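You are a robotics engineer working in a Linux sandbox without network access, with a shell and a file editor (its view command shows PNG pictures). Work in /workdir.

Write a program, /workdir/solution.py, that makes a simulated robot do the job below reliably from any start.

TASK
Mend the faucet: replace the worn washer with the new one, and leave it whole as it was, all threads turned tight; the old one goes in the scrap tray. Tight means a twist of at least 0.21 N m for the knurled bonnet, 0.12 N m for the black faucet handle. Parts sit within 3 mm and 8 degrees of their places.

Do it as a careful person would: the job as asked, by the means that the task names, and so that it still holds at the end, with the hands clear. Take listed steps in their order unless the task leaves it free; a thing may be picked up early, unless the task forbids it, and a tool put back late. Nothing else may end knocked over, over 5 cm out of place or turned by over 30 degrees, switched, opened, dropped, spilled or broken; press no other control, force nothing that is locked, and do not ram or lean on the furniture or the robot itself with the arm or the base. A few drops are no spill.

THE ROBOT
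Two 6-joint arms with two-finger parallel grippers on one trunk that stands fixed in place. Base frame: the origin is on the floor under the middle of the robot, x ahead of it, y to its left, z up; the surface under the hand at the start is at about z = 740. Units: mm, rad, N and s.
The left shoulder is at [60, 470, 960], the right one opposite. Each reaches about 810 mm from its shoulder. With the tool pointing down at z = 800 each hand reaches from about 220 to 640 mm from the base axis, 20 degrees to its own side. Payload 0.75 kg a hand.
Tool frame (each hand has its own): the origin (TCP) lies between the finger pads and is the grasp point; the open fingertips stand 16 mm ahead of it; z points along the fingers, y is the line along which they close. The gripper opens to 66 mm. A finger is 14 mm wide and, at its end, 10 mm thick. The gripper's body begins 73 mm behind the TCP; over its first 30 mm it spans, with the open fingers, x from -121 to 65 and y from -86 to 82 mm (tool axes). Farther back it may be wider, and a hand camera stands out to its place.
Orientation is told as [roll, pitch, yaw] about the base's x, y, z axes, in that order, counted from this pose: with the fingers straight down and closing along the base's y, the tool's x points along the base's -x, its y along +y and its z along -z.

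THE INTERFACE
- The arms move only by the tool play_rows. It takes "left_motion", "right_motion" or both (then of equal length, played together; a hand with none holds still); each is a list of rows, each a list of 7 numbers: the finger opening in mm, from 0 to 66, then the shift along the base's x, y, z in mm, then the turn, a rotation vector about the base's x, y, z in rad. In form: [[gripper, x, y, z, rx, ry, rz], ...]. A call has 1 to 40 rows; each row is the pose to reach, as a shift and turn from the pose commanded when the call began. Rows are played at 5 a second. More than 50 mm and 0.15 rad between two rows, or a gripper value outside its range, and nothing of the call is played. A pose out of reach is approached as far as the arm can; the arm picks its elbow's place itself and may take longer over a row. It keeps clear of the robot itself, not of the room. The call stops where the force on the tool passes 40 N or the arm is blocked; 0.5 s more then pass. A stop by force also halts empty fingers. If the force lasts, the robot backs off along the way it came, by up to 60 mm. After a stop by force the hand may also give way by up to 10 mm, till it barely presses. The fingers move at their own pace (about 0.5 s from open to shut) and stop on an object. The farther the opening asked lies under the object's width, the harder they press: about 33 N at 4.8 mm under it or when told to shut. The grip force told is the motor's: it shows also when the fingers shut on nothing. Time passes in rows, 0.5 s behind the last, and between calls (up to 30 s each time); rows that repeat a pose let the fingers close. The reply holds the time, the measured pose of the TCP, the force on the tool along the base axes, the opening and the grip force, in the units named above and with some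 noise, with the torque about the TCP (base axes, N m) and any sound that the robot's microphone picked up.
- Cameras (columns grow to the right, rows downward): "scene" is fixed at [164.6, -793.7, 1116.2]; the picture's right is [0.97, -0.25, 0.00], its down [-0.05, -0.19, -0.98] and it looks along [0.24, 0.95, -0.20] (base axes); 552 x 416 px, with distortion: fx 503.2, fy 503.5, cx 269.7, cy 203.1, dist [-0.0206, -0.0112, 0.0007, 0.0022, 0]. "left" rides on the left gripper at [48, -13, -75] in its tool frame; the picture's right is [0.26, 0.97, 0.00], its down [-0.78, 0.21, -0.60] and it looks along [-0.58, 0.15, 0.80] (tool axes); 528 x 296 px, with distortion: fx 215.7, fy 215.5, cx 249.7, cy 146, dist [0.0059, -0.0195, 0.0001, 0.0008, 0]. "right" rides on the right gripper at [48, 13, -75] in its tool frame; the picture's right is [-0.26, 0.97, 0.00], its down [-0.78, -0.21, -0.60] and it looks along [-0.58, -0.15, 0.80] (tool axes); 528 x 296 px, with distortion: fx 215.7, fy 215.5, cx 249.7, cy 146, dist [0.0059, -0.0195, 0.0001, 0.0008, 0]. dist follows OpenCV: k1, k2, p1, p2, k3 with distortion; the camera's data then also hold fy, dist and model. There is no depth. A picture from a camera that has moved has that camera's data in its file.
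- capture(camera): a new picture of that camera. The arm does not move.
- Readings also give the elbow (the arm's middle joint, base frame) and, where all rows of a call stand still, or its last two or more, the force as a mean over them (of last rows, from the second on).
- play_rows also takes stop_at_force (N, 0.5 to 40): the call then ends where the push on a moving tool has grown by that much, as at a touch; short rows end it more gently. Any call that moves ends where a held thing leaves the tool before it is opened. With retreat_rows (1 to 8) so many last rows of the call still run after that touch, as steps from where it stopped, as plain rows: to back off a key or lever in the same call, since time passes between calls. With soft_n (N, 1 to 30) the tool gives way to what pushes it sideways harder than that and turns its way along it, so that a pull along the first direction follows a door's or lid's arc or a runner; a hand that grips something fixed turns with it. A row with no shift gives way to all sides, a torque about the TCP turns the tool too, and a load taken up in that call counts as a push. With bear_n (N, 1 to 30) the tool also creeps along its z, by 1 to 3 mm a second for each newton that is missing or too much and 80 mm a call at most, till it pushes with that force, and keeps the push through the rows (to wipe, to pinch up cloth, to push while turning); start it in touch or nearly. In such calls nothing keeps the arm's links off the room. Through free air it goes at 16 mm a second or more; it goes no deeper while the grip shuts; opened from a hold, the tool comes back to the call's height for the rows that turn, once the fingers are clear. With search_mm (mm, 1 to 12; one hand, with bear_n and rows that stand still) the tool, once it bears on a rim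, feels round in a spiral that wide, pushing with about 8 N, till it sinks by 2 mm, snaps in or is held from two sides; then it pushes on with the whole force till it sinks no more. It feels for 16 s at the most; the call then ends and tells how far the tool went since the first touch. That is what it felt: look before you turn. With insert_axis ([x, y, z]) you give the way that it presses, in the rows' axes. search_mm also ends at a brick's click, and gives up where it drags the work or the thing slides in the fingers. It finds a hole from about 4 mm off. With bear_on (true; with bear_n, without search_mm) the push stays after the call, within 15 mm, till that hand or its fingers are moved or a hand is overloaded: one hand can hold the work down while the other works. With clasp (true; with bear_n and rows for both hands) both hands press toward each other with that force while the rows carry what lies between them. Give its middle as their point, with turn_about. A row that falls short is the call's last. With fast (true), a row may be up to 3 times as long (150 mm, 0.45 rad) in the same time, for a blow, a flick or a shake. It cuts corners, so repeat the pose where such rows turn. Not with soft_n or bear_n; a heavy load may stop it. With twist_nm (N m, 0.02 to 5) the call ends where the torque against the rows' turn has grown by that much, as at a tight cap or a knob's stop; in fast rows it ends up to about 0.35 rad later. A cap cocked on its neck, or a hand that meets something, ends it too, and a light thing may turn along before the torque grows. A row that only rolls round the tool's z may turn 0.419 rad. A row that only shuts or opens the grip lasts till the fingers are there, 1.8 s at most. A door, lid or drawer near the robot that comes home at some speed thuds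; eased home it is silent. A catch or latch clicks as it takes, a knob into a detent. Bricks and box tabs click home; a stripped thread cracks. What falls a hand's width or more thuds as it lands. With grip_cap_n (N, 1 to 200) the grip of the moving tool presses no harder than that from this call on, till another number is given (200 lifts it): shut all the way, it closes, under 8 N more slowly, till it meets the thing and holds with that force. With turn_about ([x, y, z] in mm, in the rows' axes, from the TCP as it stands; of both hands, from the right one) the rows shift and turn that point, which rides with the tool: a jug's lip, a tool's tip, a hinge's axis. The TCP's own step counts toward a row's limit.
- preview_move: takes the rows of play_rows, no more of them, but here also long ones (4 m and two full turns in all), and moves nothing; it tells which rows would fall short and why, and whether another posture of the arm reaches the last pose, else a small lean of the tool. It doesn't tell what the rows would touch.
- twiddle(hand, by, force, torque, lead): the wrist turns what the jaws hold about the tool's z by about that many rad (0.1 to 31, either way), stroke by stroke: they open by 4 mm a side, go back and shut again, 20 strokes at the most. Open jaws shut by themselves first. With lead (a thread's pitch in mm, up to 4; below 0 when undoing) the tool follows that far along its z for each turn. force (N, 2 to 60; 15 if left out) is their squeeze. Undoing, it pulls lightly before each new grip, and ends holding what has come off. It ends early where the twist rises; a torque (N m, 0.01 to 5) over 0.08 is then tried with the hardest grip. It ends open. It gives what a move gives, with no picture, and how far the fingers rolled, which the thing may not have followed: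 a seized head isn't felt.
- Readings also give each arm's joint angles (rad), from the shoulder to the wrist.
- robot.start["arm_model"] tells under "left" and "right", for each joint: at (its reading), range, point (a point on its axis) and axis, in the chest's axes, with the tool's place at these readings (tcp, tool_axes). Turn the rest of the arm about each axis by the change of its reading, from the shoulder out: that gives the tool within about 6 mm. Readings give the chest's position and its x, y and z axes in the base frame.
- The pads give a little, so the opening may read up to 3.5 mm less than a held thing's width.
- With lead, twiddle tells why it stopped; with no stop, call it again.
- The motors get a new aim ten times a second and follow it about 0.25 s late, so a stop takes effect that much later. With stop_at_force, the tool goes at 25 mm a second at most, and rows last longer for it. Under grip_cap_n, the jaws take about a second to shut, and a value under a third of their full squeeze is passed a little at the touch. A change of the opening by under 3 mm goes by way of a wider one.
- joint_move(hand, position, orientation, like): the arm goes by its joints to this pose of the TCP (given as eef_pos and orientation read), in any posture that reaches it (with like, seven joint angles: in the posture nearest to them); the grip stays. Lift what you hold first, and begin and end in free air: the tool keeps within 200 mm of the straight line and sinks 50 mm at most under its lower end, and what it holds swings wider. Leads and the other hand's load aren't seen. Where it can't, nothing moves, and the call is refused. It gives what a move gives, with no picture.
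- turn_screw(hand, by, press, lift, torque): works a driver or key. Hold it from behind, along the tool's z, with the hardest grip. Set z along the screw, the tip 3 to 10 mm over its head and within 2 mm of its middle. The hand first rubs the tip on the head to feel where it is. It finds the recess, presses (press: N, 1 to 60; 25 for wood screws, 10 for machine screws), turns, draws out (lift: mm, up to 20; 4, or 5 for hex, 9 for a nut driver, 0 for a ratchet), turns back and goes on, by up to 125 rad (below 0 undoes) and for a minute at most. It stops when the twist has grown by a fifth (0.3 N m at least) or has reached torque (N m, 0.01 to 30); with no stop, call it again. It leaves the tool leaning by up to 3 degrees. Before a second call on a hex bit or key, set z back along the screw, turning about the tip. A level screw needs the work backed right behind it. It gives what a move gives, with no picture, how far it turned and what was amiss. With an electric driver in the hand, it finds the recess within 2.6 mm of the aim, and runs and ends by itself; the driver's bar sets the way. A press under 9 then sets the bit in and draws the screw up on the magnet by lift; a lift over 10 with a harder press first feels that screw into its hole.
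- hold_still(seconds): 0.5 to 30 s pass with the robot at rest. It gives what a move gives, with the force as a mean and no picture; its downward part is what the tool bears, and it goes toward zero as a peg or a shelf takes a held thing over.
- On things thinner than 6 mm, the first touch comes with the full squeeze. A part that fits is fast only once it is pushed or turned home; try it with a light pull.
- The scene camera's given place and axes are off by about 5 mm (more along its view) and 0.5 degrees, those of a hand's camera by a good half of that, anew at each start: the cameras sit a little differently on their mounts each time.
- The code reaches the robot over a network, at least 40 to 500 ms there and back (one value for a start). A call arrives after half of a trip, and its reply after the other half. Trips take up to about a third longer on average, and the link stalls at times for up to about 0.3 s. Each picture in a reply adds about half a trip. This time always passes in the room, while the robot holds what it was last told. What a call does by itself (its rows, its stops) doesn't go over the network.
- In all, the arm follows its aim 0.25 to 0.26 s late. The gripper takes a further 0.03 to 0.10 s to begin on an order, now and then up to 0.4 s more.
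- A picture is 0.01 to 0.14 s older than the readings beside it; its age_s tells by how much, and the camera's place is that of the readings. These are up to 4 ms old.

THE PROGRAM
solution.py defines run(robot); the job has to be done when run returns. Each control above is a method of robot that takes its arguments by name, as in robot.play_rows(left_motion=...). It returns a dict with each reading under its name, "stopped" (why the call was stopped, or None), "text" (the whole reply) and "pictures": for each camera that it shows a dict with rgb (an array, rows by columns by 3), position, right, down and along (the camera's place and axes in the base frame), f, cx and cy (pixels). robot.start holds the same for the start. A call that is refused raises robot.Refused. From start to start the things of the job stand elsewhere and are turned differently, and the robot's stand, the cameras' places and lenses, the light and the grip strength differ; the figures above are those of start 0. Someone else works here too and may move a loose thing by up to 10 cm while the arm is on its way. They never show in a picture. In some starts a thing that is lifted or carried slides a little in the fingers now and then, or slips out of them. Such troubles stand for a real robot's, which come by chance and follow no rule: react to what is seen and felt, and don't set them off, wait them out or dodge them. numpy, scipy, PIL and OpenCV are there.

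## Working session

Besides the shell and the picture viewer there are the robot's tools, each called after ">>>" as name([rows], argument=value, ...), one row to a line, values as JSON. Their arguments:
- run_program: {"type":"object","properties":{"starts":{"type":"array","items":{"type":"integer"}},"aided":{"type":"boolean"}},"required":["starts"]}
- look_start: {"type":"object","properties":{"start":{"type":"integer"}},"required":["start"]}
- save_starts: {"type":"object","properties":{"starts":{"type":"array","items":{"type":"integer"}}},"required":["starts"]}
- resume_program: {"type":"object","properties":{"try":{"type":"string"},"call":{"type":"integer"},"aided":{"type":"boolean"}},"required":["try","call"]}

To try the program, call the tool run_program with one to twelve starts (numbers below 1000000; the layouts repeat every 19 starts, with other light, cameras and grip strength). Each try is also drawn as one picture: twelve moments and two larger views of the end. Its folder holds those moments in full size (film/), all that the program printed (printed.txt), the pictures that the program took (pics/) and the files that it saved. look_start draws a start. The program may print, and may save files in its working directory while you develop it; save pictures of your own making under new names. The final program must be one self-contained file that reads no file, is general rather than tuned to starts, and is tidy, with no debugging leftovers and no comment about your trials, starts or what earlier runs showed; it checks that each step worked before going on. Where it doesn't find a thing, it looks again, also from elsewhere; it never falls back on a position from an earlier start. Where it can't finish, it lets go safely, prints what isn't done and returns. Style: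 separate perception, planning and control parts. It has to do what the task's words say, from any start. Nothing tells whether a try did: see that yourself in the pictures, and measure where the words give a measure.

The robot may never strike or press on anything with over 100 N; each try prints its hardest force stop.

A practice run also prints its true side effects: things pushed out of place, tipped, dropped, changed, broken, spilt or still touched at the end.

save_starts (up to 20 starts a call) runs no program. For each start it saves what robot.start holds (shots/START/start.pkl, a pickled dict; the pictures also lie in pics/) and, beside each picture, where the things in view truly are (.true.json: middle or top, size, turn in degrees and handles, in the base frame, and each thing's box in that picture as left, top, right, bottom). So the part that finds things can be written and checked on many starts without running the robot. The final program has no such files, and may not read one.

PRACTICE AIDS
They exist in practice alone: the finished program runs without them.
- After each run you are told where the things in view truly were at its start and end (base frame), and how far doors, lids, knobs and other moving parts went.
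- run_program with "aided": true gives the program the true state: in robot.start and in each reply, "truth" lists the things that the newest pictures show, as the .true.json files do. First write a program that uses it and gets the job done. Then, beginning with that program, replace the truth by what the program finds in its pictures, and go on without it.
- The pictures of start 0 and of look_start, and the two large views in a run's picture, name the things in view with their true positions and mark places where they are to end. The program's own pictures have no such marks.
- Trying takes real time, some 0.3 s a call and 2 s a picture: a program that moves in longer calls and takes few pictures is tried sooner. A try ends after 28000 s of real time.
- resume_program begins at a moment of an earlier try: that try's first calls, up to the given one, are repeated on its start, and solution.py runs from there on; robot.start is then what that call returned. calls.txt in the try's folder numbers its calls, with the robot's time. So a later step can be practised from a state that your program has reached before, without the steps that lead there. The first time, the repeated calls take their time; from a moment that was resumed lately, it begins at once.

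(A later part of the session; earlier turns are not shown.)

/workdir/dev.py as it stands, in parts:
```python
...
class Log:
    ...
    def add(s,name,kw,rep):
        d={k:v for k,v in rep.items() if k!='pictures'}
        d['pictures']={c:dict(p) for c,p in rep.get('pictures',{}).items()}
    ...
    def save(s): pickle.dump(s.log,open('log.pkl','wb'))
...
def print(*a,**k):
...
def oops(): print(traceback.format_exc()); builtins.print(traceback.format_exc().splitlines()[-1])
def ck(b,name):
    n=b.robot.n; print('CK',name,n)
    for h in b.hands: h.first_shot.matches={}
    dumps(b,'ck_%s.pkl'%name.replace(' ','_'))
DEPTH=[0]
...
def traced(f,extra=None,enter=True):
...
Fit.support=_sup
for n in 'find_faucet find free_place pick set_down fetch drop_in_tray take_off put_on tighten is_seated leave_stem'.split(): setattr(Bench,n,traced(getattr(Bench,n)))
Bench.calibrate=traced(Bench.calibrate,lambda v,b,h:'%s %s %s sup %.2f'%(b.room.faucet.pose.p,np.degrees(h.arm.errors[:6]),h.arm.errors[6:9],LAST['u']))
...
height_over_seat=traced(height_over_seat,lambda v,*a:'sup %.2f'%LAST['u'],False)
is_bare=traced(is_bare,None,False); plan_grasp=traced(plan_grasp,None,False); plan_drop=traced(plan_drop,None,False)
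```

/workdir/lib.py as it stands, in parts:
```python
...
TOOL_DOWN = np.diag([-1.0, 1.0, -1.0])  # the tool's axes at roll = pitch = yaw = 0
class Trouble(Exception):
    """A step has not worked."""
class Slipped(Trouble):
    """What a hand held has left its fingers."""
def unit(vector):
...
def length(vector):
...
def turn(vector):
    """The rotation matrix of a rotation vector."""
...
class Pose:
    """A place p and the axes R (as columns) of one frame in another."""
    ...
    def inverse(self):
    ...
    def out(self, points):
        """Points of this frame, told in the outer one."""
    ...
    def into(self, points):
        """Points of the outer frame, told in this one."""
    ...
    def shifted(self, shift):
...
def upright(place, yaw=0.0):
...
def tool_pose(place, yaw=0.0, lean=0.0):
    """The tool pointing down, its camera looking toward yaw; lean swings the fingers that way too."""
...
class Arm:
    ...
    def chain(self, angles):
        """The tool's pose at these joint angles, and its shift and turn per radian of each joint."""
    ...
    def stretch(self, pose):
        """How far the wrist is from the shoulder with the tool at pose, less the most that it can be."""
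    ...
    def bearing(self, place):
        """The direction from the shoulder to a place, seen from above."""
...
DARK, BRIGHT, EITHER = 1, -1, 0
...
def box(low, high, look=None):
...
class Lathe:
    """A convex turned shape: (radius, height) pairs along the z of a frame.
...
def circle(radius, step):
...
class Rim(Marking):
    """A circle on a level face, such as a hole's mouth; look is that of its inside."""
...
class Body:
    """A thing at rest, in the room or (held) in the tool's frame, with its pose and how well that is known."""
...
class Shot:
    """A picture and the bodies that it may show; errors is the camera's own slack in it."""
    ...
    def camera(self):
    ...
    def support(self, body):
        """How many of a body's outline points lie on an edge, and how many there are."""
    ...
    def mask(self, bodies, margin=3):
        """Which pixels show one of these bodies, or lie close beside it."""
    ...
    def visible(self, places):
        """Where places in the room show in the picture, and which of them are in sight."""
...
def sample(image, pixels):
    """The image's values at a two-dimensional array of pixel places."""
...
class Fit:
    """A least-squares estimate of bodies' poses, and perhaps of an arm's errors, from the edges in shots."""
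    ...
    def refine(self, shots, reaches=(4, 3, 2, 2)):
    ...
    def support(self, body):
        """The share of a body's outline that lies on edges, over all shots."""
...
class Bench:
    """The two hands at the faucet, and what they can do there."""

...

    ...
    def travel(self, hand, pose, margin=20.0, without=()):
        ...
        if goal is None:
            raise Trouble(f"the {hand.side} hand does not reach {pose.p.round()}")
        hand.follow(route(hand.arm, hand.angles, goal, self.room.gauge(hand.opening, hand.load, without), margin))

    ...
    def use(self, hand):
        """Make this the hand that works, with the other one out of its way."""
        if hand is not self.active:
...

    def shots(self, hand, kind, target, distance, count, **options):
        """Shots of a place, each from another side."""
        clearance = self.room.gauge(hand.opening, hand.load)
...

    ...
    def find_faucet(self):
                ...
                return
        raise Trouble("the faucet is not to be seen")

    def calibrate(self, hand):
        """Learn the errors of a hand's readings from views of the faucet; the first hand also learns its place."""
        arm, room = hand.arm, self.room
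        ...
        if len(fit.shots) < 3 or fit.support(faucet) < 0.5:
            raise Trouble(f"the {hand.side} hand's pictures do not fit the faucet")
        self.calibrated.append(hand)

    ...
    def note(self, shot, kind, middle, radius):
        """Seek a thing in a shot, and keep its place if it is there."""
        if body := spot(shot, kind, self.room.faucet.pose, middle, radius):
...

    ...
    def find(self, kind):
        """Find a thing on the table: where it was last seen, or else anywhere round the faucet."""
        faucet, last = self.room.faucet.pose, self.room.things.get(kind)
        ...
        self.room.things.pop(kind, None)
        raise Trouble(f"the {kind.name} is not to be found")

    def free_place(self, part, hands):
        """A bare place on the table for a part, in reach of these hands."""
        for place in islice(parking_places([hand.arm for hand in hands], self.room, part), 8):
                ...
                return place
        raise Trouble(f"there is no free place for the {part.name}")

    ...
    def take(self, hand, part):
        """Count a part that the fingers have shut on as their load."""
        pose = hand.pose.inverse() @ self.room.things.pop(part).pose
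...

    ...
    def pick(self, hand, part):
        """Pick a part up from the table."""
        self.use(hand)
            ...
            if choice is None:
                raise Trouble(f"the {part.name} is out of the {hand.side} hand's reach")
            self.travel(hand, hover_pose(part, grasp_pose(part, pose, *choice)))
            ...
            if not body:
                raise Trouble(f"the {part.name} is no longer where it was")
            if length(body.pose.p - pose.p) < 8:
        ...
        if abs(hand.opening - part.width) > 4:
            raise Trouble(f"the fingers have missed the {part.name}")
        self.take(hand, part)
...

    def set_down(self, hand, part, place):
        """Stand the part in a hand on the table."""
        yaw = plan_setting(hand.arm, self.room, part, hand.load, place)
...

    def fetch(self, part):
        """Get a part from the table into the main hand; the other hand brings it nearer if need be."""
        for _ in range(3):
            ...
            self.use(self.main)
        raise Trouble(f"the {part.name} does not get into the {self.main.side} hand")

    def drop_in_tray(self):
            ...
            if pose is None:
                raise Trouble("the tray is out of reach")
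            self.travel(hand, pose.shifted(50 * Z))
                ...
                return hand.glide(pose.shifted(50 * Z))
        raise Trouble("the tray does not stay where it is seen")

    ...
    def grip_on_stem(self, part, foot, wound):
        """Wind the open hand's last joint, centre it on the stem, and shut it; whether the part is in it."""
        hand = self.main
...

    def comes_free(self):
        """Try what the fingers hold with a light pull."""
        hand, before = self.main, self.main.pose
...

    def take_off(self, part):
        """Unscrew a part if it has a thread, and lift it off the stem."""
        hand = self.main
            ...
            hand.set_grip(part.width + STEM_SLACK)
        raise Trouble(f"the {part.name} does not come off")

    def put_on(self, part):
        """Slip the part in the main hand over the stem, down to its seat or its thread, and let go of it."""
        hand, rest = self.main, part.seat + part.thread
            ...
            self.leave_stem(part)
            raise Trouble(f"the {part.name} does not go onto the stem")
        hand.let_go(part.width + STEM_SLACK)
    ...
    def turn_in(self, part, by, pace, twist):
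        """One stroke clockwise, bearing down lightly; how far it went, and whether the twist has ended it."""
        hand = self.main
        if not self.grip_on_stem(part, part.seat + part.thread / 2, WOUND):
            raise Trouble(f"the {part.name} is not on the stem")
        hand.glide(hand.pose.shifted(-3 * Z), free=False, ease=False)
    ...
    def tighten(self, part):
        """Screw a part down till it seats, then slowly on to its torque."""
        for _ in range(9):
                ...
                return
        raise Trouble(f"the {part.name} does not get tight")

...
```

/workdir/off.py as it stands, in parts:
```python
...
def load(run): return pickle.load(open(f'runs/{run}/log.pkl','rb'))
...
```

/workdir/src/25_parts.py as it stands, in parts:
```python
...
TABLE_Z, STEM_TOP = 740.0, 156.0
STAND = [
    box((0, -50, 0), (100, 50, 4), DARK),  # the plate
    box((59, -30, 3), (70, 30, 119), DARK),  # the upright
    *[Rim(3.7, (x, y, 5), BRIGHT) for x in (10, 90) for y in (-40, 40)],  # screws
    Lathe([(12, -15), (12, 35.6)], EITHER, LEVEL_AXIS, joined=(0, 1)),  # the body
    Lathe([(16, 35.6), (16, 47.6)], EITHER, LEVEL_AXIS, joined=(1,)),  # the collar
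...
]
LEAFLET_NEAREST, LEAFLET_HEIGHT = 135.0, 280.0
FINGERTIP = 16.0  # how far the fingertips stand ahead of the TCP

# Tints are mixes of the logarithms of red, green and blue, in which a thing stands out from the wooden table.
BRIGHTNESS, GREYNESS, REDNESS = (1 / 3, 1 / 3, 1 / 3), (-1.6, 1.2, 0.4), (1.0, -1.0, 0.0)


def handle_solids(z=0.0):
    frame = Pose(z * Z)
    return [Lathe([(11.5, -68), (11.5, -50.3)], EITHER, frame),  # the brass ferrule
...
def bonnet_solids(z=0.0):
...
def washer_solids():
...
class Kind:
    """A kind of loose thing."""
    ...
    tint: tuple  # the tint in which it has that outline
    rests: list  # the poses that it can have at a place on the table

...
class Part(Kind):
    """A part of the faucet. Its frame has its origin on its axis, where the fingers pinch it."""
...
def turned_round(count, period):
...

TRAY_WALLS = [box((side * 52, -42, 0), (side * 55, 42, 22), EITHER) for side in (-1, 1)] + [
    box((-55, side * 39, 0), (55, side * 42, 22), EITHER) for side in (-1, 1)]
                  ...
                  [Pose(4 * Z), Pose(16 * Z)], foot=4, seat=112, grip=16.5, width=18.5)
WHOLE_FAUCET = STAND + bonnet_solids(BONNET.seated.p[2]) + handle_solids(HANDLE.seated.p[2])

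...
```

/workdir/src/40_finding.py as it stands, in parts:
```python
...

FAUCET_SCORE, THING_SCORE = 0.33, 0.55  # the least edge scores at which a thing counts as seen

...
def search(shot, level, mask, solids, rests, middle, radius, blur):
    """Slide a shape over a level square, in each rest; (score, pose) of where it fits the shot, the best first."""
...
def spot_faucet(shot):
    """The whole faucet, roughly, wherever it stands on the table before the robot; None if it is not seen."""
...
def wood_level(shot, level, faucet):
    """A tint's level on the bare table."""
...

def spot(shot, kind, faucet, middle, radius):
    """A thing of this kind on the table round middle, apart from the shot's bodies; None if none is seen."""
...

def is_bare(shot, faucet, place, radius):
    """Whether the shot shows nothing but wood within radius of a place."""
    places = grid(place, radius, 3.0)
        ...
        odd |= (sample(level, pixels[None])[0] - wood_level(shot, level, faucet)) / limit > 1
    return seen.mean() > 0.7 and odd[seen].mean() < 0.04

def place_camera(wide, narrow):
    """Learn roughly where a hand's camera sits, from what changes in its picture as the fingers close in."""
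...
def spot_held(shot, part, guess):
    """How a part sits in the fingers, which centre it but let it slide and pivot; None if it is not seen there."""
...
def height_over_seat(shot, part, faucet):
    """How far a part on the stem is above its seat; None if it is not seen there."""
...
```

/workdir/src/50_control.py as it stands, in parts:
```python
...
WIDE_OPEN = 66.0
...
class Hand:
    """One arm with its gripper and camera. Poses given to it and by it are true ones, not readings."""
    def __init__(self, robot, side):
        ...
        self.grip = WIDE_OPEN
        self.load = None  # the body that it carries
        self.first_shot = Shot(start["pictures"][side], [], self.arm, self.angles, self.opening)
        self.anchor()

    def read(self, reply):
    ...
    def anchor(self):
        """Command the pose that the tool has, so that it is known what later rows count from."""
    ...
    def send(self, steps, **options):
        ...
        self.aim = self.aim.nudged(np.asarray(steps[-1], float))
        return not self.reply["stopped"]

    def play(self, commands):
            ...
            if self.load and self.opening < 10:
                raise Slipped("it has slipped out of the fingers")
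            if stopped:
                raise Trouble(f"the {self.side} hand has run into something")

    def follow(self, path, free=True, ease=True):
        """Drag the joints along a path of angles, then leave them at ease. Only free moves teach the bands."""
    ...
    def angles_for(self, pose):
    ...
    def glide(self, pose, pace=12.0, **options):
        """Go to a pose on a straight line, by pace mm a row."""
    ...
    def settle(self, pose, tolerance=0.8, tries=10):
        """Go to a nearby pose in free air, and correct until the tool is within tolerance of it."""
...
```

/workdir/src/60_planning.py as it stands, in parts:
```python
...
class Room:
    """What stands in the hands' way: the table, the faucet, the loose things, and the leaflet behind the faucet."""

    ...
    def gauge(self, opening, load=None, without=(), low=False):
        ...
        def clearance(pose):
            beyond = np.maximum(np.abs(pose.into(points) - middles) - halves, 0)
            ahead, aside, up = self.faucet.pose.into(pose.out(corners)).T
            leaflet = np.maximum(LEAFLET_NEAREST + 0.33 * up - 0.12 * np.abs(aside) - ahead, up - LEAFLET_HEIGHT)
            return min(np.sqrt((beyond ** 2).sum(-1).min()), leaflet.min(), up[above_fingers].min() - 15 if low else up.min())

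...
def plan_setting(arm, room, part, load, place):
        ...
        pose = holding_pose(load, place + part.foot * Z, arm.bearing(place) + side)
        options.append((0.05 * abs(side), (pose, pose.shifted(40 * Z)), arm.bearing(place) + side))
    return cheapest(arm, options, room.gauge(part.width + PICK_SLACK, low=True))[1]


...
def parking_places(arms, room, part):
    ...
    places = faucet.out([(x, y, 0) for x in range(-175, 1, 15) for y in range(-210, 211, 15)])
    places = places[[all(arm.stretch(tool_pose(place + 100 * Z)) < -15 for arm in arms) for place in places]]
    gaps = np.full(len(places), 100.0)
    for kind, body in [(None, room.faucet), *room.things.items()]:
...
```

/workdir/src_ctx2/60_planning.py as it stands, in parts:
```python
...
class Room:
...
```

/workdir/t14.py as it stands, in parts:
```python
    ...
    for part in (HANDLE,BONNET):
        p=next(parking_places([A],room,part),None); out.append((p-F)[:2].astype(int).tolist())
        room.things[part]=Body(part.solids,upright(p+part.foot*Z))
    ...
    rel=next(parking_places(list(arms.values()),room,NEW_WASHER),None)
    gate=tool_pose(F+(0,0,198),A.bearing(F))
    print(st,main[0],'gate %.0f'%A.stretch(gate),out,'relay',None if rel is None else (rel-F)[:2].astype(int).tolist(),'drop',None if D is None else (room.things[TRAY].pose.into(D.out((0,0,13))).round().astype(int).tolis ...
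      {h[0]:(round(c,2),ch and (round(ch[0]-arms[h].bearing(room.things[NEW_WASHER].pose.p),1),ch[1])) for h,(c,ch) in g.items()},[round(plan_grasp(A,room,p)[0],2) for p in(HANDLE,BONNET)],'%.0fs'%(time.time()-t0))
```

```bash
cd /workdir; cat > t27.py <<'EOF'
import pickle,numpy as np
np.set_printoptions(linewidth=200,suppress=True,precision=2)
R=pickle.load(open('v/r1.pkl','rb'))+pickle.load(open('v/r2.pkl','rb'))
def ok(r):
    c=r[7]
    if r[8]<.5 or r[9][1]>345 or r[9][1]<-290 or r[9][0]<-230: return False
    return c[0]<-.6 if r[2]=='handle' else (.2<c[1]<.9 and -.36<c[2]<-.05)
for k in ('new washer','bonnet','handle'):
    T=[r for r in R if r[2]==k and r[3]=='T']; F=[r for r in R if r[2]==k and r[3]=='F' and ok(r)]
    best={}
    for r in T:
        if r[:2] not in best or r[5]+r[6]>best[r[:2]][5]+best[r[:2]][6]: best[r[:2]]=r
    print('==',k,len(F))
    for r in sorted(best.values(),key=lambda r:r[5]+r[6])[:6]: print('T',ok(r),r[0][9:],r[1],'d%.0f sc %.2f sup %.2f'%r[4:7],np.array(r[7]),'%.1f'%r[8],r[10].round(1))
    for r in sorted(F,key=lambda r:-r[5]-r[6])[:5]: print('F',r[0][9:],r[1],'d%.0f sc %.2f sup %.2f'%r[4:7],np.array(r[7]),'%.1f'%r[8],r[9].round())
    print('close errs',[r[10].round(1).tolist() for r in best.values() if r[4]<200])
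EOF
python t27.py
```

```text
== new washer 23
T False 2 221 d222 sc 0.35 sup 0.33 [-0.27  0.13 -0.03] 1.0 [ 3.1 10.  -6.2]
T True 2 210 d188 sc 0.38 sup 0.31 [ 0.18  0.4  -0.13] 1.0 [-2.   2.4 -7.8]
T True 2 208 d188 sc 0.46 sup 0.28 [ 0.04  0.42 -0.19] 1.0 [ 3.7  3.2 -7. ]
T True 2 219 d229 sc 0.48 sup 0.33 [ 0.35  0.49 -0.16] 1.0 [-4.7  5.  -7. ]
T True 2 204 d215 sc 0.41 sup 0.46 [ 0.28  0.49 -0.19] 1.0 [-1.1  1.7 -7.1]
T True 2 202 d215 sc 0.49 sup 0.43 [ 0.39  0.53 -0.19] 1.0 [ 0.2  0.  -6.3]
F 5 81 d298 sc 0.72 sup 0.71 [ 0.57  0.46 -0.18] 1.0 [-58.  40.   4.]
F 9 176 d320 sc 0.42 sup 0.83 [ 0.65  0.48 -0.17] 1.0 [ 72. 136.   4.]
F 2 18 d402 sc 0.36 sup 0.77 [ 0.88  0.49 -0.17] 1.0 [ -1. 229.   4.]
F 2 168 d309 sc 0.37 sup 0.66 [ 0.95  0.28 -0.1 ] 0.5 [  90. -116.    4.]
F 9 31 d269 sc 0.34 sup 0.67 [ 0.48  0.42 -0.14] 1.0 [ 85. 132.   4.]
close errs [[-3.2, -1.2, 0.5], [0.6, -1.0, -0.3], [0.8, -0.8, -1.3], [-3.6, 8.1, -1.5], [-2.8, 7.9, -4.3], [3.7, 3.2, -7.0], [-2.0, 2.4, -7.8], [0.9, -0.3, -0.2], [0.7, -0.2, 0.2], [-0.8, -0.7, 3.4], [-0.7, -1.1, 3.3], [-1.1, -0.8, 3.5], [1.4, 1.6, 2.0], [1.1, -0.0, -0.5], [-0.1, -0.8, 1.8], [0.9, -0.1, 2.4]]
== bonnet 16
T False 2 219 d220 sc 0.34 sup 0.62 [ 0.3   0.45 -0.14] 0.2 [-3.5  5.8 -0.5]
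T True 5 183 d242 sc 0.47 sup 0.65 [-0.41  0.31 -0.08] 1.0 [-2.7  4.4 -0.6]
T True 5 180 d201 sc 0.47 sup 0.64 [-0.12  0.36 -0.12] 1.0 [ 1.2  2.7 -3.9]
T True 2 214 d331 sc 0.60 sup 0.54 [ 0.28  0.46 -0.15] 1.0 [ 2.4  1.4 -3. ]
T True 2 266 d191 sc 0.64 sup 0.53 [ 0.73  0.55 -0.19] 1.0 [ 3.6  4.  -2.5]
T True 2 202 d265 sc 0.63 sup 0.64 [ 0.66  0.57 -0.19] 1.0 [ 2.8  4.1 -2.8]
F 9 168 d403 sc 0.64 sup 0.37 [ 0.54  0.57 -0.2 ] 0.6 [ 58. 125.  10.]
F 11 180 d261 sc 0.34 sup 0.58 [ 0.54  0.65 -0.24] 0.5 [-22. -53.  10.]
F 2 172 d195 sc 0.48 sup 0.34 [ 0.31  0.47 -0.16] 0.7 [-15. 193.  10.]
F 2 175 d211 sc 0.46 sup 0.29 [-1.1   0.37 -0.14] 1.0 [ 4. 72. 10.]
F 2 164 d449 sc 0.34 sup 0.31 [ 0.87  0.85 -0.33] 1.0 [ -22. -246.   10.]
close errs [[3.6, 4.0, -2.5]]
== handle 20
T False 11 180 d211 sc 0.34 sup 0.27 [-0.72 -0.35  0.07] 0.3 [ 8.5  3.7 -0.4]
T True 2 221 d227 sc 0.71 sup 0.48 [-1.09 -0.03  0.08] 1.0 [-3.9 10.5 -5.5]
T True 2 206 d274 sc 0.59 sup 0.83 [-1.01  0.28 -0.09] 1.0 [-0.2  0.9 -1.7]
T True 2 160 d247 sc 0.68 sup 0.75 [-1.07 -0.05  0.13] 1.0 [-1.3  4.6 -9.7]
T True 5 180 d181 sc 0.69 sup 0.74 [-1.42 -0.06  0.02] 1.0 [ 1.4 -0.7 -2.2]
T True 5 183 d116 sc 0.64 sup 0.85 [-1.41 -0.1   0.11] 1.0 [-1.3  0.6  0.5]
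F 2 168 d175 sc 0.50 sup 0.46 [-1.21  0.32 -0.09] 1.0 [47. 45. 68.]
F 2 168 d156 sc 0.55 sup 0.40 [-1.13  0.46 -0.15] 1.0 [ 1. 45. 68.]
F 2 221 d213 sc 0.47 sup 0.43 [-0.67  0.23 -0.03] 1.0 [-126.  -45.   68.]
F 9 172 d358 sc 0.37 sup 0.45 [-0.99 -0.21  0.18] 1.0 [ 110. -189.   68.]
F 2 164 d188 sc 0.37 sup 0.39 [-1.14  0.45 -0.17] 1.0 [ 6. 55. 68.]
close errs [[-4.1, 1.2, -9.3], [1.1, -0.6, -3.0], [0.7, -0.6, -2.6], [1.4, -0.7, -2.2], [-1.3, 0.6, 0.5]]
```

```bash
cd /workdir; cp -r src src_ctx4a; python - <<'EOF'
def edit(p,*pairs):
    s=open(p).read()
    for a,b in pairs:
        if isinstance(a,tuple):
            i=s.index(a[0]); j=s.index(a[1],i) if a[1] else len(s); s=s[:i]+b+s[j:]
        else:
            assert a in s,(p,a); s=s.replace(a,b)
    open(p,'w').write(s)
open('ed.py','w').write('''def edit(p,*pairs):
    s=open(p).read()
    for a,b in pairs:
        if isinstance(a,tuple):
            i=s.index(a[0]); j=s.index(a[1],i) if a[1] else len(s); s=s[:i]+b+s[j:]
        else:
            assert a in s,(p,a); s=s.replace(a,b)
    open(p,'w').write(s)
''')
edit('src/25_parts.py',
("LEAFLET_NEAREST, LEAFLET_HEIGHT = 135.0, 280.0\n","LEAFLET_NEAREST, LEAFLET_HEIGHT = 135.0, 280.0\nWORKPLACE = np.array([(-240, -295), (LEAFLET_NEAREST, 345)])  # the corners of the table's part where things are sought\nTRUNK_FRONT, TRUNK_TOP = 142.0, 890.0  # of the robot's own beam, in the base frame\n"),
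("(1.0, -1.0, 0.0)\n","""(1.0, -1.0, 0.0)
# Colours, as the ranges by which tints exceed those of the wood.
STEEL = {GREYNESS: (0.2, 0.95), REDNESS: (-0.38, -0.04)}
BLACK, BROWN, RED = {BRIGHTNESS: (-4, -0.55)}, {BRIGHTNESS: (-2, -0.1), GREYNESS: (-0.6, 0.35)}, {REDNESS: (0.4, 4)}
"""),
("    rests: list  # the poses","    colour: dict\n    patch: np.ndarray  # points at which it has that colour\n    rests: list  # the poses"),
(("TRAY_WALLS =","WHOLE_FAUCET ="),'''TRAY_WALLS = [box((side * 51, -41, 0), (side * 54, 41, 22), EITHER) for side in (-1, 1)] + [
    box((-54, side * 38, 0), (54, side * 41, 22), EITHER) for side in (-1, 1)]
TRAY = Kind("scrap tray", TRAY_WALLS, [box((-54, -41, 0), (54, 41, 22), BRIGHT)], REDNESS, RED,
            30 * circle(30, 6) + 10 * Z, turned_round(14, np.pi))
HANDLE = Part("handle", handle_solids(), [Lathe([(10.6, -50), (13.8, 0), (10, 6)], DARK)], BRIGHTNESS, BLACK,
              5 * circle(5, 2) - 25 * Z, [Pose(68 * Z)], foot=68, seat=140, grip=35, width=26.4, thread=4.7, twist=0.2)
BONNET = Part("bonnet", bonnet_solids(), [Rim(14.2, 9.75 * Z, BRIGHT)], GREYNESS, STEEL, 10 * circle(10, 2) + 9.75 * Z,
              [Pose(9.75 * Z)], foot=9.75, seat=104, grip=17, width=28.3, thread=3.8, twist=0.32)
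WORN_WASHER = Part("worn washer", washer_solids(), [Lathe([(10, -4), (10, 4)], DARK)], BRIGHTNESS, BROWN,
                   7.5 * circle(7.5, 2) + 4 * Z, [Pose(4 * Z)], foot=4, seat=112, grip=17, width=18.5)
NEW_WASHER = Part("new washer", washer_solids(), [Lathe([(10, -4), (10, 4)], BRIGHT)], GREYNESS, STEEL,
                  WORN_WASHER.patch, [Pose(4 * Z), Pose(16 * Z)], foot=4, seat=112, grip=16.5, width=18.5)
'''))
edit('src/40_finding.py',
("FAUCET_SCORE, THING_SCORE = 0.33, 0.55  # the least edge scores at which a thing counts as seen","FAUCET_SCORE = 0.33  # the least edge score at which the faucet counts as seen\nTHING_MERIT = 1.05  # the least sum of edge score and support at which a loose thing does"),
(("def spot(shot","def is_bare"),'''def has_colour(shot, kind, pose, faucet):
    pixels, seen = shot.visible(pose.out(kind.patch))
    levels = ((shot.level(tint), limits) for tint, limits in kind.colour.items())
    return seen.mean() > 0.3 and all(low < np.median(sample(level, pixels[None, seen])) - wood_level(shot, level, faucet) < high
                                     for level, (low, high) in levels)


def spot(shot, kind, faucet, middle, radius):
    """A thing of this kind on the table round middle, apart from the shot's bodies; None if none is seen."""
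    level, look = shot.level(kind.tint), kind.face[0].look
    wood = wood_level(shot, level, faucet)
    level = np.minimum(level, wood + 0.2) if look == DARK else np.maximum(level, wood - 0.2)
    middle = np.r_[middle[:2], faucet.p[2]]
    size = np.ptp(Body(kind.solids, Pose()).surface[:, 0]) * shot.focus[0] / length(shot.camera.p - middle)
    found = search(shot, level, shot.mask(shot.bodies, 2), kind.face, kind.rests, middle, radius, np.clip(size / 18, 1.1, 3))
    likely = ((score, pose) for score, pose in found
              if score > 0.3 and np.all(np.prod(faucet.into(pose.p)[:2] - WORKPLACE, axis=0) < 0)
              and has_colour(shot, kind, pose, faucet))
    trials = [(THING_MERIT, None)]
    for score, pose in islice(likely, 6):
        body = Body(kind.solids, pose, (10, 10, 1.2, 0, 0, 0.1))
        fit = Fit([body])
        fit.add(shot, body)
        trials.append((score + fit.support(body), body))
    return max(trials, key=lambda trial: trial[0])[1]


def holds_scrap(shot, tray):
    """Whether something of a washer's size lies on the red floor of the tray."""
    pixels, seen = shot.visible(tray.out([(x, y, 8) for x in range(-46, 47, 2) for y in range(-34, 35, 2)]))
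    redness = sample(shot.level(REDNESS), pixels[None])[0][seen]
    return seen.mean() > 0.5 and (redness < 0.55 * np.median(redness)).sum() > 25


'''),
('''def is_bare(shot, faucet, place, radius):
    """Whether the shot shows nothing but wood within radius of a place."""''','''def is_bare(shot, faucet, place, radius, least_seen):
    """Whether the shot shows nothing but wood within radius of a place, and at least a share of that."""'''),
("    return seen.mean() > 0.7 and odd[seen].mean() < 0.04","    return seen.mean() >= least_seen and odd[seen].sum() < 0.04 * len(seen)"))
edit('src/50_control.py',
("        self.first_shot = Shot(start[\"pictures\"][side], [], self.arm, self.angles, self.opening)\n",""),
("        self.load = None  # the body that it carries","        self.part = self.load = None  # the part that it carries, and that part's body"),
("        return not self.reply[\"stopped\"]","        return not self.reply[\"stopped\"] and \"out of reach\" not in self.reply[\"text\"]"),
("has run into something","has been stopped on its way"),
("        self.load = None\n        self.set_grip(opening)","        self.part = self.load = None\n        self.set_grip(opening)"),
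('''raise Slipped("it has slipped out of the fingers")''','''raise Slipped(f"the {self.part.name} has slipped out of the fingers")'''))
edit('src/60_planning.py',
("the loose things, and the leaflet behind the faucet.","the loose things, the leaflet, and the robot's beam."),
("""            ahead, aside, up = self.faucet.pose.into(pose.out(corners)).T
""","""            places = pose.out(corners)
            ahead, aside, up = self.faucet.pose.into(places).T
            trunk = np.maximum(places[:, 0] - TRUNK_FRONT, places[:, 2] - TRUNK_TOP)
"""),
("            return min(np.sqrt((beyond ** 2).sum(-1).min()), leaflet.min(), up[above_fingers].min() - 15 if low else up.min())",
 "            table = up[above_fingers] - 15 if low else up\n            return min(np.sqrt((beyond ** 2).sum(-1).min()), leaflet.min(), trunk.min(), table.min())"),
("(pose, pose.shifted(40 * Z)), arm.bearing(place) + side))\n    return cheapest(arm, options, room.gauge(part.width + PICK_SLACK, low=True))[1]\n",
'''(pose.shifted(-12 * Z), pose.shifted(50 * Z)), arm.bearing(place) + side))
    return cheapest(arm, options, room.gauge(part.width + PICK_SLACK, low=True))[1]


def gate_pose(arm, room, pose, load):
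    """The pose over this one at which fingers and load clear the stem's top, and amply so if the arm reaches."""
    lowest = pose.out(load.surface)[:, 2].min() if load else pose.p[2] - FINGERTIP
    gates = [pose.shifted((room.on_stem(STEM_TOP + gap)[2] - lowest) * Z) for gap in ((18, 14, 10, 7) if load else (5,))]
    return next((gate for gate in gates if arm.stretch(gate) < -10), gates[-1])


def beside(arm, gate):
    """The pose from which a gate is entered, and to which it is left: a little higher, and nearer to the shoulder."""
    return gate.shifted(55 * unit((arm.shoulder - gate.p) * [1, 1, 0]) + 14 * Z)


def plan_insertion(arm, room, part, load):
    """The yaw with which the tool best slips its load over the stem."""
    options = []
    for side in YAWS:
        yaw = arm.bearing(room.faucet.pose.p) + side
        gate = gate_pose(arm, room, holding_pose(load, room.on_stem(part.seat + part.foot), yaw), load)
        options.append((0.05 * abs(side) + 0.01 * max(0, arm.stretch(gate) + 25), (gate, beside(arm, gate)), yaw))
    return cheapest(arm, options, room.gauge(part.width + STEM_SLACK))[1]
'''),
("    places = places[[all(arm.stretch(tool_pose(place + 100 * Z)) < -15 for arm in arms) for place in places]]\n",
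'''    places = places[[place[0] > TRUNK_FRONT + 110 and all(length((place - arm.shoulder)[:2]) < 560 for arm in arms)
                     for place in places]]
'''))
EOF
cat > src/70_skills.py <<'EOF'
# =====================================================================================
# Skills
# =====================================================================================

# Views for calibrating a hand: the side from which it looks, its lean and roll, and the least distance.
CALIBRATION_VIEWS = [(0, -0.2, 0, 330), (0, 0, 0, 220), (-0.9, 0.6, 0.2, 170), (-1.6, 0, 0, 200), (-2.3, -0.2, 0, 200),
                     (0, 0.8, -0.3, 170), (0, 0, 0.4, 200), (0.9, 0.3, 0, 180), (1.6, 0, 0, 200), (0, 0.1, 0, 160)]
# Places in the faucet's frame over which the table is searched.
SURVEY_PLACES = [(-60, -130, 0), (-60, 130, 0), (-140, 0, 0), (40, 170, 0), (40, -170, 0), (-170, 180, 0), (-170, -180, 0),
                 (-50, 280, 0), (-50, -260, 0)]
WOUND = 2.75  # a stroke turns the last joint from this far on one side to as far on the other


class Bench:
    """The two hands at the faucet, and what they can do there."""

    def __init__(self, robot):
        self.robot = robot
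        self.hands = [Hand(robot, side) for side in ("left", "right")]
        self.room = self.main = self.active = None
        self.calibrated = []
        self.mounted = []  # the parts that are on the stem

    # ---- Getting about ----

    def travel(self, hand, pose, margin=20.0, without=()):
        goal = hand.arm.angles_for(pose)
        if goal is None:
            raise Trouble(f"the {hand.side} hand does not reach {pose.p.round()}")
        hand.follow(route(hand.arm, hand.angles, goal, self.room.gauge(hand.opening, hand.load, without), margin))

    def park(self, hand):
        self.travel(hand, tool_pose(hand.arm.shoulder * [1, 0.8, 1] + (190, 0, 120)), 30)

    def use(self, hand):
        """Make this the hand that works, with the other one out of its way."""
        if hand is not self.active:
            self.park(next(other for other in self.hands if other is not hand))
            self.active = hand
        if hand not in self.calibrated:
            self.calibrate(hand)

    def shots(self, hand, kind, target, distance, count, **options):
        """Shots of a place, each from another side."""
        clearance = self.room.gauge(hand.opening, hand.load)
        for pose in islice(views(hand.arm, self.room, kind, target, distance, clearance, **options), count):
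            self.use(hand)
            self.travel(hand, pose, 25)
            yield hand.look(self.room.bodies(without=[kind]))

    # ---- Getting to know the place ----

    def find_faucet(self):
        shots = (Shot(self.robot.capture(camera="scene")["pictures"]["scene"], []) for _ in range(2))
        for shot in chain(shots, (hand.look([]) for hand in self.hands)):
            if faucet := spot_faucet(shot):
                self.room = Room(faucet)
                self.main = min(self.hands, key=lambda hand: length(hand.arm.shoulder - faucet.pose.p))
                self.use(self.main)
                self.room.faucet = Body(STAND, faucet.pose)
                for part in (WORN_WASHER, BONNET, HANDLE):
                    self.note_mounted(part)
                return
        raise Trouble("the faucet is not to be seen")

    def calibrate(self, hand):
        """Learn the errors of a hand's readings from views of the faucet; the first hand also learns its place."""
        arm, room = hand.arm, self.room
        faucet = Body(STAND, room.faucet.pose, (3, 3, 3, 0, 0, 0)) if self.calibrated else room.faucet
        arm.errors, faucet.errors, fit = np.zeros(12), np.zeros(6), Fit([arm, faucet])
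        hand.set_grip(WIDE_OPEN)
        for side, lean, roll, least in CALIBRATION_VIEWS:
            margin, target = 30 if len(fit.shots) < 4 else 18, faucet.pose.out((20, 0, 100))
            clearance = room.gauge(WIDE_OPEN)
            poses = (viewpoint(arm, target, distance, arm.bearing(target) + side, lean + more, roll)
                     for more in (0, 0.3, 0.6) for distance in range(least, 380, 15))
            pose = next((pose for pose in poses if clearance(pose) > margin and arm.angles_for(pose) is not None), None)
            if pose:
                self.travel(hand, pose, margin)
                shot = hand.look([faucet, *room.things.values()])
                if not fit.shots:
                    hand.set_grip(18)
                    narrow = hand.look([])
                    hand.set_grip(WIDE_OPEN)
                    place_camera(shot, narrow)
                    fit.add(narrow, narrow.fingers)
                fit.add(shot, shot.fingers)
                fit.add(shot, faucet, BRIGHTNESS)
        fit.refine(fit.shots, (3, 2, 2))
        if len(fit.shots) < 4 or fit.support(faucet) < 0.5:
            raise Trouble(f"the {hand.side} hand's pictures do not fit the faucet")
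        self.calibrated.append(hand)

    def note_mounted(self, part):
        self.mounted.append(part)
        self.room.things[part] = Body(part.solids, self.room.faucet.pose @ part.seated)

    def note(self, shot, kind, middle, radius):
        """Seek a thing in a shot, and keep its place if it is there."""
        if body := spot(shot, kind, self.room.faucet.pose, middle, radius):
            self.room.things[kind] = body
        return body

    def look_closely(self, hand, kind):
        place = self.room.things[kind].pose.p
        return any(self.note(shot, kind, place, 130) for shot in self.shots(hand, kind, place, 260 if kind is TRAY else 190, 2))

    def find(self, kind):
        """Find a thing on the table: where it was last seen, or else anywhere round the faucet."""
        faucet, last = self.room.faucet.pose, self.room.things.get(kind)
        hands = [self.active] + [hand for hand in self.hands if hand is not self.active and not self.active.load]
        if last and self.look_closely(self.active, kind):
            return
        places = list(faucet.out(SURVEY_PLACES))
        if last:
            places.sort(key=lambda place: length(place - last.pose.p))
        for hand, place in product(hands, places):
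            for shot in self.shots(hand, kind, place, 340, 1):
                if self.note(shot, kind, place, 200) and self.look_closely(hand, kind):
                    return
        self.room.things.pop(kind, None)
        raise Trouble(f"the {kind.name} is not to be found")

    def free_place(self, part, hands):
        """A bare place on the table for a part, in reach of these hands."""
        for place in islice(parking_places([hand.arm for hand in hands], self.room, part), 8):
            shots = self.shots(self.active, None, place, 240, 1)
            if any(is_bare(shot, self.room.faucet.pose, place, 35, 0.3 if self.active.load else 0.7) for shot in shots):
                return place
        raise Trouble(f"there is no free place for the {part.name}")

    # ---- Handling parts on the table ----

    def take(self, hand, part):
        """Count a part that the fingers have shut on as their load."""
        pose = hand.pose.inverse() @ self.room.things.pop(part).pose
        pose = Pose(pose.p * [1, 0, 1], turn(np.arctan2(pose.R[0, 2], pose.R[2, 2]) * Y))
        hand.part, hand.load = part, Body(part.solids, pose, held=True)

    def check_load(self, hand):
        """See how its load sits in a hand now; gives the shot."""
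        shot = hand.look(self.room.bodies())
        shot.bodies.remove(hand.load)
        hand.load = spot_held(shot, hand.part, hand.load.pose) or hand.load
        shot.bodies.append(hand.load)
        return shot

    def pick(self, hand, part):
        """Pick a part up from the table."""
        self.use(hand)
        hand.set_grip(part.width + PICK_SLACK)
        for _ in range(4):
            pose, choice = self.room.things[part].pose, plan_grasp(hand.arm, self.room, part)[1]
            if choice is None:
                raise Trouble(f"the {part.name} is out of the {hand.side} hand's reach")
            self.travel(hand, hover_pose(part, grasp_pose(part, pose, *choice)))
            body = self.note(hand.look(self.room.bodies(without=[part])), part, pose.p, 45)
            if not body:
                raise Trouble(f"the {part.name} is no longer where it was")
            if length(body.pose.p - pose.p) < 8:
                break
        grasp = grasp_pose(part, body.pose, *choice)
        hand.settle(grasp.shifted(-8 * grasp.R[:, 2]), 1.2)
        hand.sink(grasp)
        hand.set_grip(0)
        if abs(hand.opening - part.width) > 4:
            raise Trouble(f"the fingers have missed the {part.name}")
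        self.take(hand, part)
        hand.glide(hand.pose.shifted(40 * Z), 8)
        self.check_load(hand)

    def set_down(self, hand, place):
        """Stand the part in a hand on the table."""
        part, yaw = hand.part, plan_setting(hand.arm, self.room, hand.part, hand.load, place)
        if yaw is None:
            raise Trouble(f"the {part.name} cannot be set down there")
        self.travel(hand, holding_pose(hand.load, place + (part.foot + 40) * Z, yaw))
        if not is_bare(self.check_load(hand), self.room.faucet.pose, place, 30, 0):
            raise Trouble(f"the place for the {part.name} is no longer free")
        pose = holding_pose(hand.load, place + part.foot * Z, yaw)
        hand.settle(pose.shifted(10 * Z), 1.5)
        if hand.sink(pose.shifted(-10 * Z)) > 16:
            raise Trouble(f"the {part.name} does not get down to the table")
        self.room.things[part] = Body(part.solids, upright(np.r_[(hand.pose @ hand.load.pose).p[:2], place[2] + part.foot]))
        hand.let_go(part.width + PICK_SLACK)
        hand.glide(hover_pose(part, hand.pose))

    def fetch(self, part):
        """Get a part from the table into the main hand; the other hand brings it nearer if need be."""
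        for _ in range(3):
            if not self.active.load:
                self.find(part)
                costs = {hand: plan_grasp(hand.arm, self.room, part)[0] + 0.3 * (hand is not self.main) for hand in self.hands}
                self.pick(min(costs, key=costs.get), part)
            if self.active is self.main:
                return
            self.set_down(self.active, self.free_place(part, self.hands))
            self.use(self.main)
        raise Trouble(f"the {part.name} does not get into the {self.main.side} hand")

    def drop_in_tray(self):
        """Lay the worn washer, which the active hand holds, in the tray."""
        hand = self.active
        for _ in range(4):
            tray, pose = self.room.things[TRAY].pose, plan_drop(hand.arm, self.room, hand.load)
            if pose is None:
                raise Trouble("the tray is out of reach")
            self.travel(hand, pose.shifted(50 * Z))
            if not self.note(hand.look(self.room.bodies(without=[TRAY])), TRAY, tray.p, 40):
                self.find(TRAY)
            elif length((self.room.things[TRAY].pose.p - tray.p)[:2]) < 10:
                hand.glide(pose.shifted(12 * Z))
                hand.sink(pose)
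                hand.let_go(WORN_WASHER.width + STEM_SLACK)
                return hand.glide(pose.shifted(50 * Z))
        raise Trouble("the tray does not stay where it is seen")

    def is_scrapped(self):
        """Whether the worn washer is seen in the tray."""
        place = self.room.things[TRAY].pose.p
        return any(self.note(shot, TRAY, place, 130) and holds_scrap(shot, self.room.things[TRAY].pose)
                   for shot in self.shots(self.active, TRAY, place, 230, 2))

    # ---- Handling parts on the faucet; all by the main hand ----

    def enter(self, pose):
        """Bring the hand in over the stem from the side, above a pose."""
        hand = self.main
        gate = gate_pose(hand.arm, self.room, pose, hand.load)
        hand.settle(beside(hand.arm, gate), 2)
        hand.glide(gate)

    def leave_stem(self):
        """Draw the hand up and away from the stem; an empty one first unwinds its last joint."""
        hand = self.main
        if not hand.load:
            hand.roll(-hand.wound)
        gate = gate_pose(hand.arm, self.room, hand.pose, hand.load)
        for _ in range(4):
            if hand.pose.p[2] < gate.p[2] - 2:
                hand.glide(gate.shifted(Z), 6, free=gate.p[2] - hand.pose.p[2] < 8)
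        hand.glide(beside(hand.arm, hand.pose))

    def grip_on_stem(self, part, foot, wound):
        """Wind the open hand's last joint, centre it on the stem, and shut it; whether the part is in it."""
        hand = self.main
        if abs(wound - hand.wound) > 0.2:
            hand.roll(wound - hand.wound)
        hand.settle(tool_pose(self.room.on_stem(foot + part.grip), hand.yaw))
        hand.set_grip(0)
        return abs(hand.opening - part.width) < 3

    def reach_to_stem(self, part):
        """Bring the open fingers to a part on the stem."""
        hand, place = self.main, self.room.on_stem(max(part.seat + part.grip, STEM_TOP + 20))
        self.use(hand)
        hand.set_grip(part.width + STEM_SLACK + 6)
        pose = tool_pose(place, hand.arm.bearing(place))
        self.travel(hand, beside(hand.arm, pose))
        self.enter(pose)

    def comes_free(self):
        """Try what the fingers hold with a light pull."""
        hand, before = self.main, self.main.pose
        hand.glide(before.shifted(8 * Z), 4, free=False)
        if hand.pose.p[2] - before.p[2] > 3.5:
            return True
        hand.follow([hand.angles], free=False)
        return False

    def take_off(self, part):
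        """Unscrew a part if it has a thread, and lift it off the stem."""
        hand = self.main
        self.reach_to_stem(part)
        for stroke in range(9):
            foot = part.seat + min(part.thread, 0.3 * stroke * part.thread) + (0 if part.thread else (0, 1.5, -1.5)[stroke % 3])
            if self.grip_on_stem(part, foot, -WOUND if part.thread else 0):
                if part.thread:
                    hand.roll(2 * WOUND, 0.3)
                if self.comes_free():
                    self.room.things[part] = Body(part.solids, upright(hand.pose.p + (part.foot - part.grip) * Z))
                    self.mounted.remove(part)
                    self.take(hand, part)
                    return self.leave_stem()
            hand.set_grip(part.width + STEM_SLACK)
        raise Trouble(f"the {part.name} does not come off")

    def put_on(self):
        """Slip the part in the main hand over the stem, down to its seat or its thread, and let go of it."""
        hand, part = self.main, self.main.part
        rest, height, yaw = part.seat + part.thread, STEM_TOP, plan_insertion(hand.arm, self.room, part, hand.load)
        if yaw is None:
            raise Trouble(f"the {part.name} does not reach the stem as it is held")

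        def at(foot, offset=(0, 0, 0)):
            return holding_pose(hand.load, self.room.on_stem(foot + part.foot) + offset, yaw)

        self.travel(hand, beside(hand.arm, gate_pose(hand.arm, self.room, at(height), hand.load)))
        self.check_load(hand)
        self.enter(at(height))
        for offset in chain([(0, 0, 0)] * 2, 1.5 * circle(1.5, 1.2), 3 * circle(3, 1.7)):
            hand.glide(at(height + 4, offset), free=False)
            self.check_load(hand)
            hand.settle(at(height + 4, offset), 0.6)
            height = rest - 3 + hand.sink(at(rest - 3, offset))
            if height < rest + 4:
                hand.let_go(part.width + STEM_SLACK)
                return self.note_mounted(part)
        raise Trouble(f"the {part.name} does not go onto the stem")

    def turn_in(self, part, by, pace, twist):
        """One stroke clockwise, bearing down lightly; how far it went, and whether the twist has ended it."""
        hand = self.main
        if not self.grip_on_stem(part, part.seat + part.thread / 2, WOUND):
            raise Trouble(f"the {part.name} is not on the stem")
        hand.glide(hand.pose.shifted(-3 * Z), free=False, ease=False)
        wound, stopped = hand.wound, not hand.roll(-by, pace, twist_nm=twist)
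        turned = wound - hand.wound
        hand.set_grip(part.width + STEM_SLACK)
        hand.anchor()
        return turned, stopped

    def tighten(self, part):
        """Screw a part down till it seats, then slowly on to its torque."""
        for _ in range(9):
            if self.turn_in(part, 2 * WOUND, 0.14, 0.08)[1] and self.turn_in(part, 1.15, 0.03, part.twist)[1]:
                return
        raise Trouble(f"the {part.name} does not get tight")

    def is_seated(self, part):
        target = self.room.on_stem(part.seat + 10)
        for shot in self.shots(self.main, part, target, 160, 3, leans=(0.7, 0.5, 0.3)):
            height = height_over_seat(shot, part, self.room.faucet.pose)
            if height is not None and abs(height) < 2.5:
                return True
        return False


EOF
cat > x3.py <<'EOF'
def run(robot):
    r=Log(robot); b=None
    try:
        b=Bench(r); b.find_faucet(); h=b.main
        b.find(TRAY); b.find(NEW_WASHER); ck(b,'found')
        for part in (HANDLE,BONNET):
            place=b.free_place(part,[h]); b.take_off(part); b.set_down(h,place); ck(b,part.name+'_off')
        b.find(TRAY); b.take_off(WORN_WASHER); b.drop_in_tray(); b.is_scrapped(); ck(b,'scrapped')
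        for part in (NEW_WASHER,BONNET,HANDLE):
            b.fetch(part); ck(b,part.name+'_fetched'); b.put_on(); ck(b,part.name+'_on')
            if part.thread: b.tighten(part)
            b.leave_stem(); b.is_seated(part)
        b.park(h)
    except Exception: oops()
    r.save(); ck(b,'end')
EOF
python - <<'EOF'
from ed import edit
edit('dev.py',("    for h in b.hands: h.first_shot.matches={}\n",""),("tighten is_seated leave_stem'","tighten is_seated leave_stem is_scrapped'"),("plan_drop=traced(plan_drop,None,False)","plan_drop=traced(plan_drop,None,False); plan_insertion=traced(plan_insertion,None,False)"))
edit('t14.py',("    gate=tool_pose(F+(0,0,198),A.bearing(F))\n","    gate=tool_pose(F+(0,0,198),A.bearing(F)); ins=[plan_insertion(A,room,p,Body(p.solids,Pose((0,0,p.grip-p.foot),turn(t*Y)@TOOL_DOWN),held=True)) for p,t in ((HANDLE,0),(HANDLE,.1),(HANDLE,-.1),(NEW_WASHER,.3),(NEW_WASHER,-.3))]; out.append([None if y is None else round(y-A.bearing(F),1) for y in ins])\n"),
("p=next(parking_places([A],room,part),None); out.append((p-F)[:2].astype(int).tolist())","p=next(parking_places([A],room,part),None); out.append((p-F)[:2].astype(int).tolist()+[plan_setting(A,room,part,Body(part.solids,Pose((0,0,part.grip-part.foot),TOOL_DOWN),held=True),p) is not None])"))
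EOF
python build.py; OMP_NUM_THREADS=1 python t14.py 2>&1 | sed 's/np.float64//g; s/, /,/g'
```

```text
0 r gate -7 [[-145,-165,True],[-145,0,True],[(0.0),(0.0),(-2.4),(0.0),(2.0)]] relay [-100,45] drop ([0,0,14],0.0) {'l': ((0.0),((0.0),0)),'r': ((0.69),((0.0),0.6))} [(0.24),(0.02)] 1s
1 l gate -30 [[-145,210,True],[-145,-90,True],[(0.0),(0.0),(1.6),(0.0),(1.6)]] relay [-85,-60] drop ([0,0,19],0.6) {'l': ((0.0),((0.0),0)),'r': (inf,None)} [(0.1),(0.1)] 6s
2 r gate -45 [[-115,-75,True],[-115,-195,True],[(0.0),(0.0),(0.0),(0.0),(1.2)]] relay [-100,90] drop ([0,0,14],0.0) {'l': ((0.02),((-0.4),0)),'r': ((0.62),((-0.4),0.6))} [(0.04),(0.02)] 1s
3 missing ['new washer','knurled bonnet','black faucet handle','scrap','yellow pressure knob','blue relief valve','washer block','teal tap handle','valve rest']
4 r gate -46 [[-55,-135,True],[-160,-90,True],[(0.0),(0.0),(0.0),(0.0),(1.2)]] relay [-130,120] drop ([0,0,17],0.4) {'l': ((0.02),((-0.4),0)),'r': ((0.32),((-0.4),0.3))} [(0.04),(0.02)] 4s
5 r gate -80 [[-100,-90,True],[-115,-210,True],[(0.0),(0.0),(0.0),(0.0),(0.0)]] relay [-100,90] drop ([0,0,14],0.0) {'l': ((0.6),((-2.4),-0.2)),'r': ((0.57),((1.6),-0.2))} [(0.06),(0.02)] 2s
6 r gate -10 [[-55,-135,True],[-175,-135,True],[(0.0),(0.0),(2.4),(0.0),(-2.0)]] relay [-175,120] drop ([0,0,16],0.2) {'l': ((0.0),((0.0),0)),'r': ((0.5),((0.0),0.5))} [(0.04),(0.04)] 1s
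7 r gate -45 [[-100,-90,True],[-100,-210,True],[(0.0),(0.0),(0.0),(0.0),(-1.2)]] relay [-100,90] drop ([0,0,14],0.0) {'l': ((0.06),((1.2),0)),'r': ((0.42),((2.4),-0.3))} [(0.08),(0.02)] 2s
8 r gate -10 [[-175,-15,True],[-175,-210,True],[(0.0),(0.0),(2.4),(0.0),(-2.0)]] relay [-145,105] drop ([0,0,14],0.0) {'l': ((0.46),((0.4),0.4)),'r': ((0.18),((1.6),-0.1))} [(0.0),(0.0)] 1s
9 r gate -13 [[-100,-90,True],[-70,-210,True],[(0.0),(0.0),(2.4),(0.0),(-2.0)]] relay [-115,75] drop ([0,0,16],0.2) {'l': ((0.4),((-2.4),-0.1)),'r': (inf,None)} [(0.06),(0.0)] 3s
10 r gate -13 [[-100,-90,True],[-145,-195,True],[(0.0),(0.0),(-2.4),(0.0),(-2.0)]] relay [-115,75] drop ([0,0,14],0.0) {'l': ((0.0),((0.0),0)),'r': ((0.3),((0.0),0.3))} [(0.06),(0.06)] 1s
11 r gate -46 [[-130,-60,True],[-145,-180,True],[(0.0),(0.0),(0.0),(0.0),(1.2)]] relay [-100,105] drop ([0,0,14],0.0) {'l': ((0.02),((0.0),0)),'r': ((0.0),((0.0),0))} [(0.04),(0.02)] 1s
12 r gate -7 [[-55,-135,True],[-145,-210,False],[(0.0),(0.0),(2.4),(0.0),(2.0)]] relay [-145,-30] drop ([12,0,19],0.6) {'l': ((0.84),((0.4),0.6)),'r': (inf,None)} [(0.06),(0.2)] 7s
13 r gate -13 [[-100,-90,True],[-10,-165,True],[(0.0),(0.0),(2.4),(0.0),(-2.0)]] relay None drop ([0,0,16],0.2) {'l': ((0.02),((-0.4),0)),'r': (inf,None)} [(0.06),(0.04)] 1s
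14 r gate -113 [[-100,-90,True],[-130,60,True],[(0.0),(0.0),(0.0),(0.0),(0.0)]] relay [-55,150] drop ([0,0,17],0.4) {'l': ((0.2),((-2.0),-0.1)),'r': ((0.08),((1.2),0))} [(0.06),(0.1)] 4s
15 missing ['new washer','knurled bonnet','black faucet handle','scrap','washer block','yellow pressure knob']
16 r gate -7 [[-10,-150,True],[-145,-150,True],[(0.0),(0.0),(-2.4),(0.0),(2.0)]] relay [-145,60] drop ([-24,0,16],0.2) {'l': ((0.0),((0.0),0)),'r': (inf,None)} [(0.04),(0.26)] 8s
17 r gate -44 [[-145,-15,True],[-130,-135,True],[(0.0),(0.0),(0.0),(0.0),(1.2)]] relay [-100,90] drop ([0,0,17],0.4) {'l': ((0.37),((-1.6),0)),'r': ((0.2),((1.2),-0.1))} [(0.1),(0.04)] 2s
18 r gate -10 [[-145,15,True],[-160,-150,True],[(0.0),(0.0),(2.4),(0.0),(-2.0)]] relay [-175,120] drop ([0,0,16],0.2) {'l': ((0.0),((0.0),0)),'r': ((0.2),((0.0),0.2))} [(0.0),(0.0)] 1s
```

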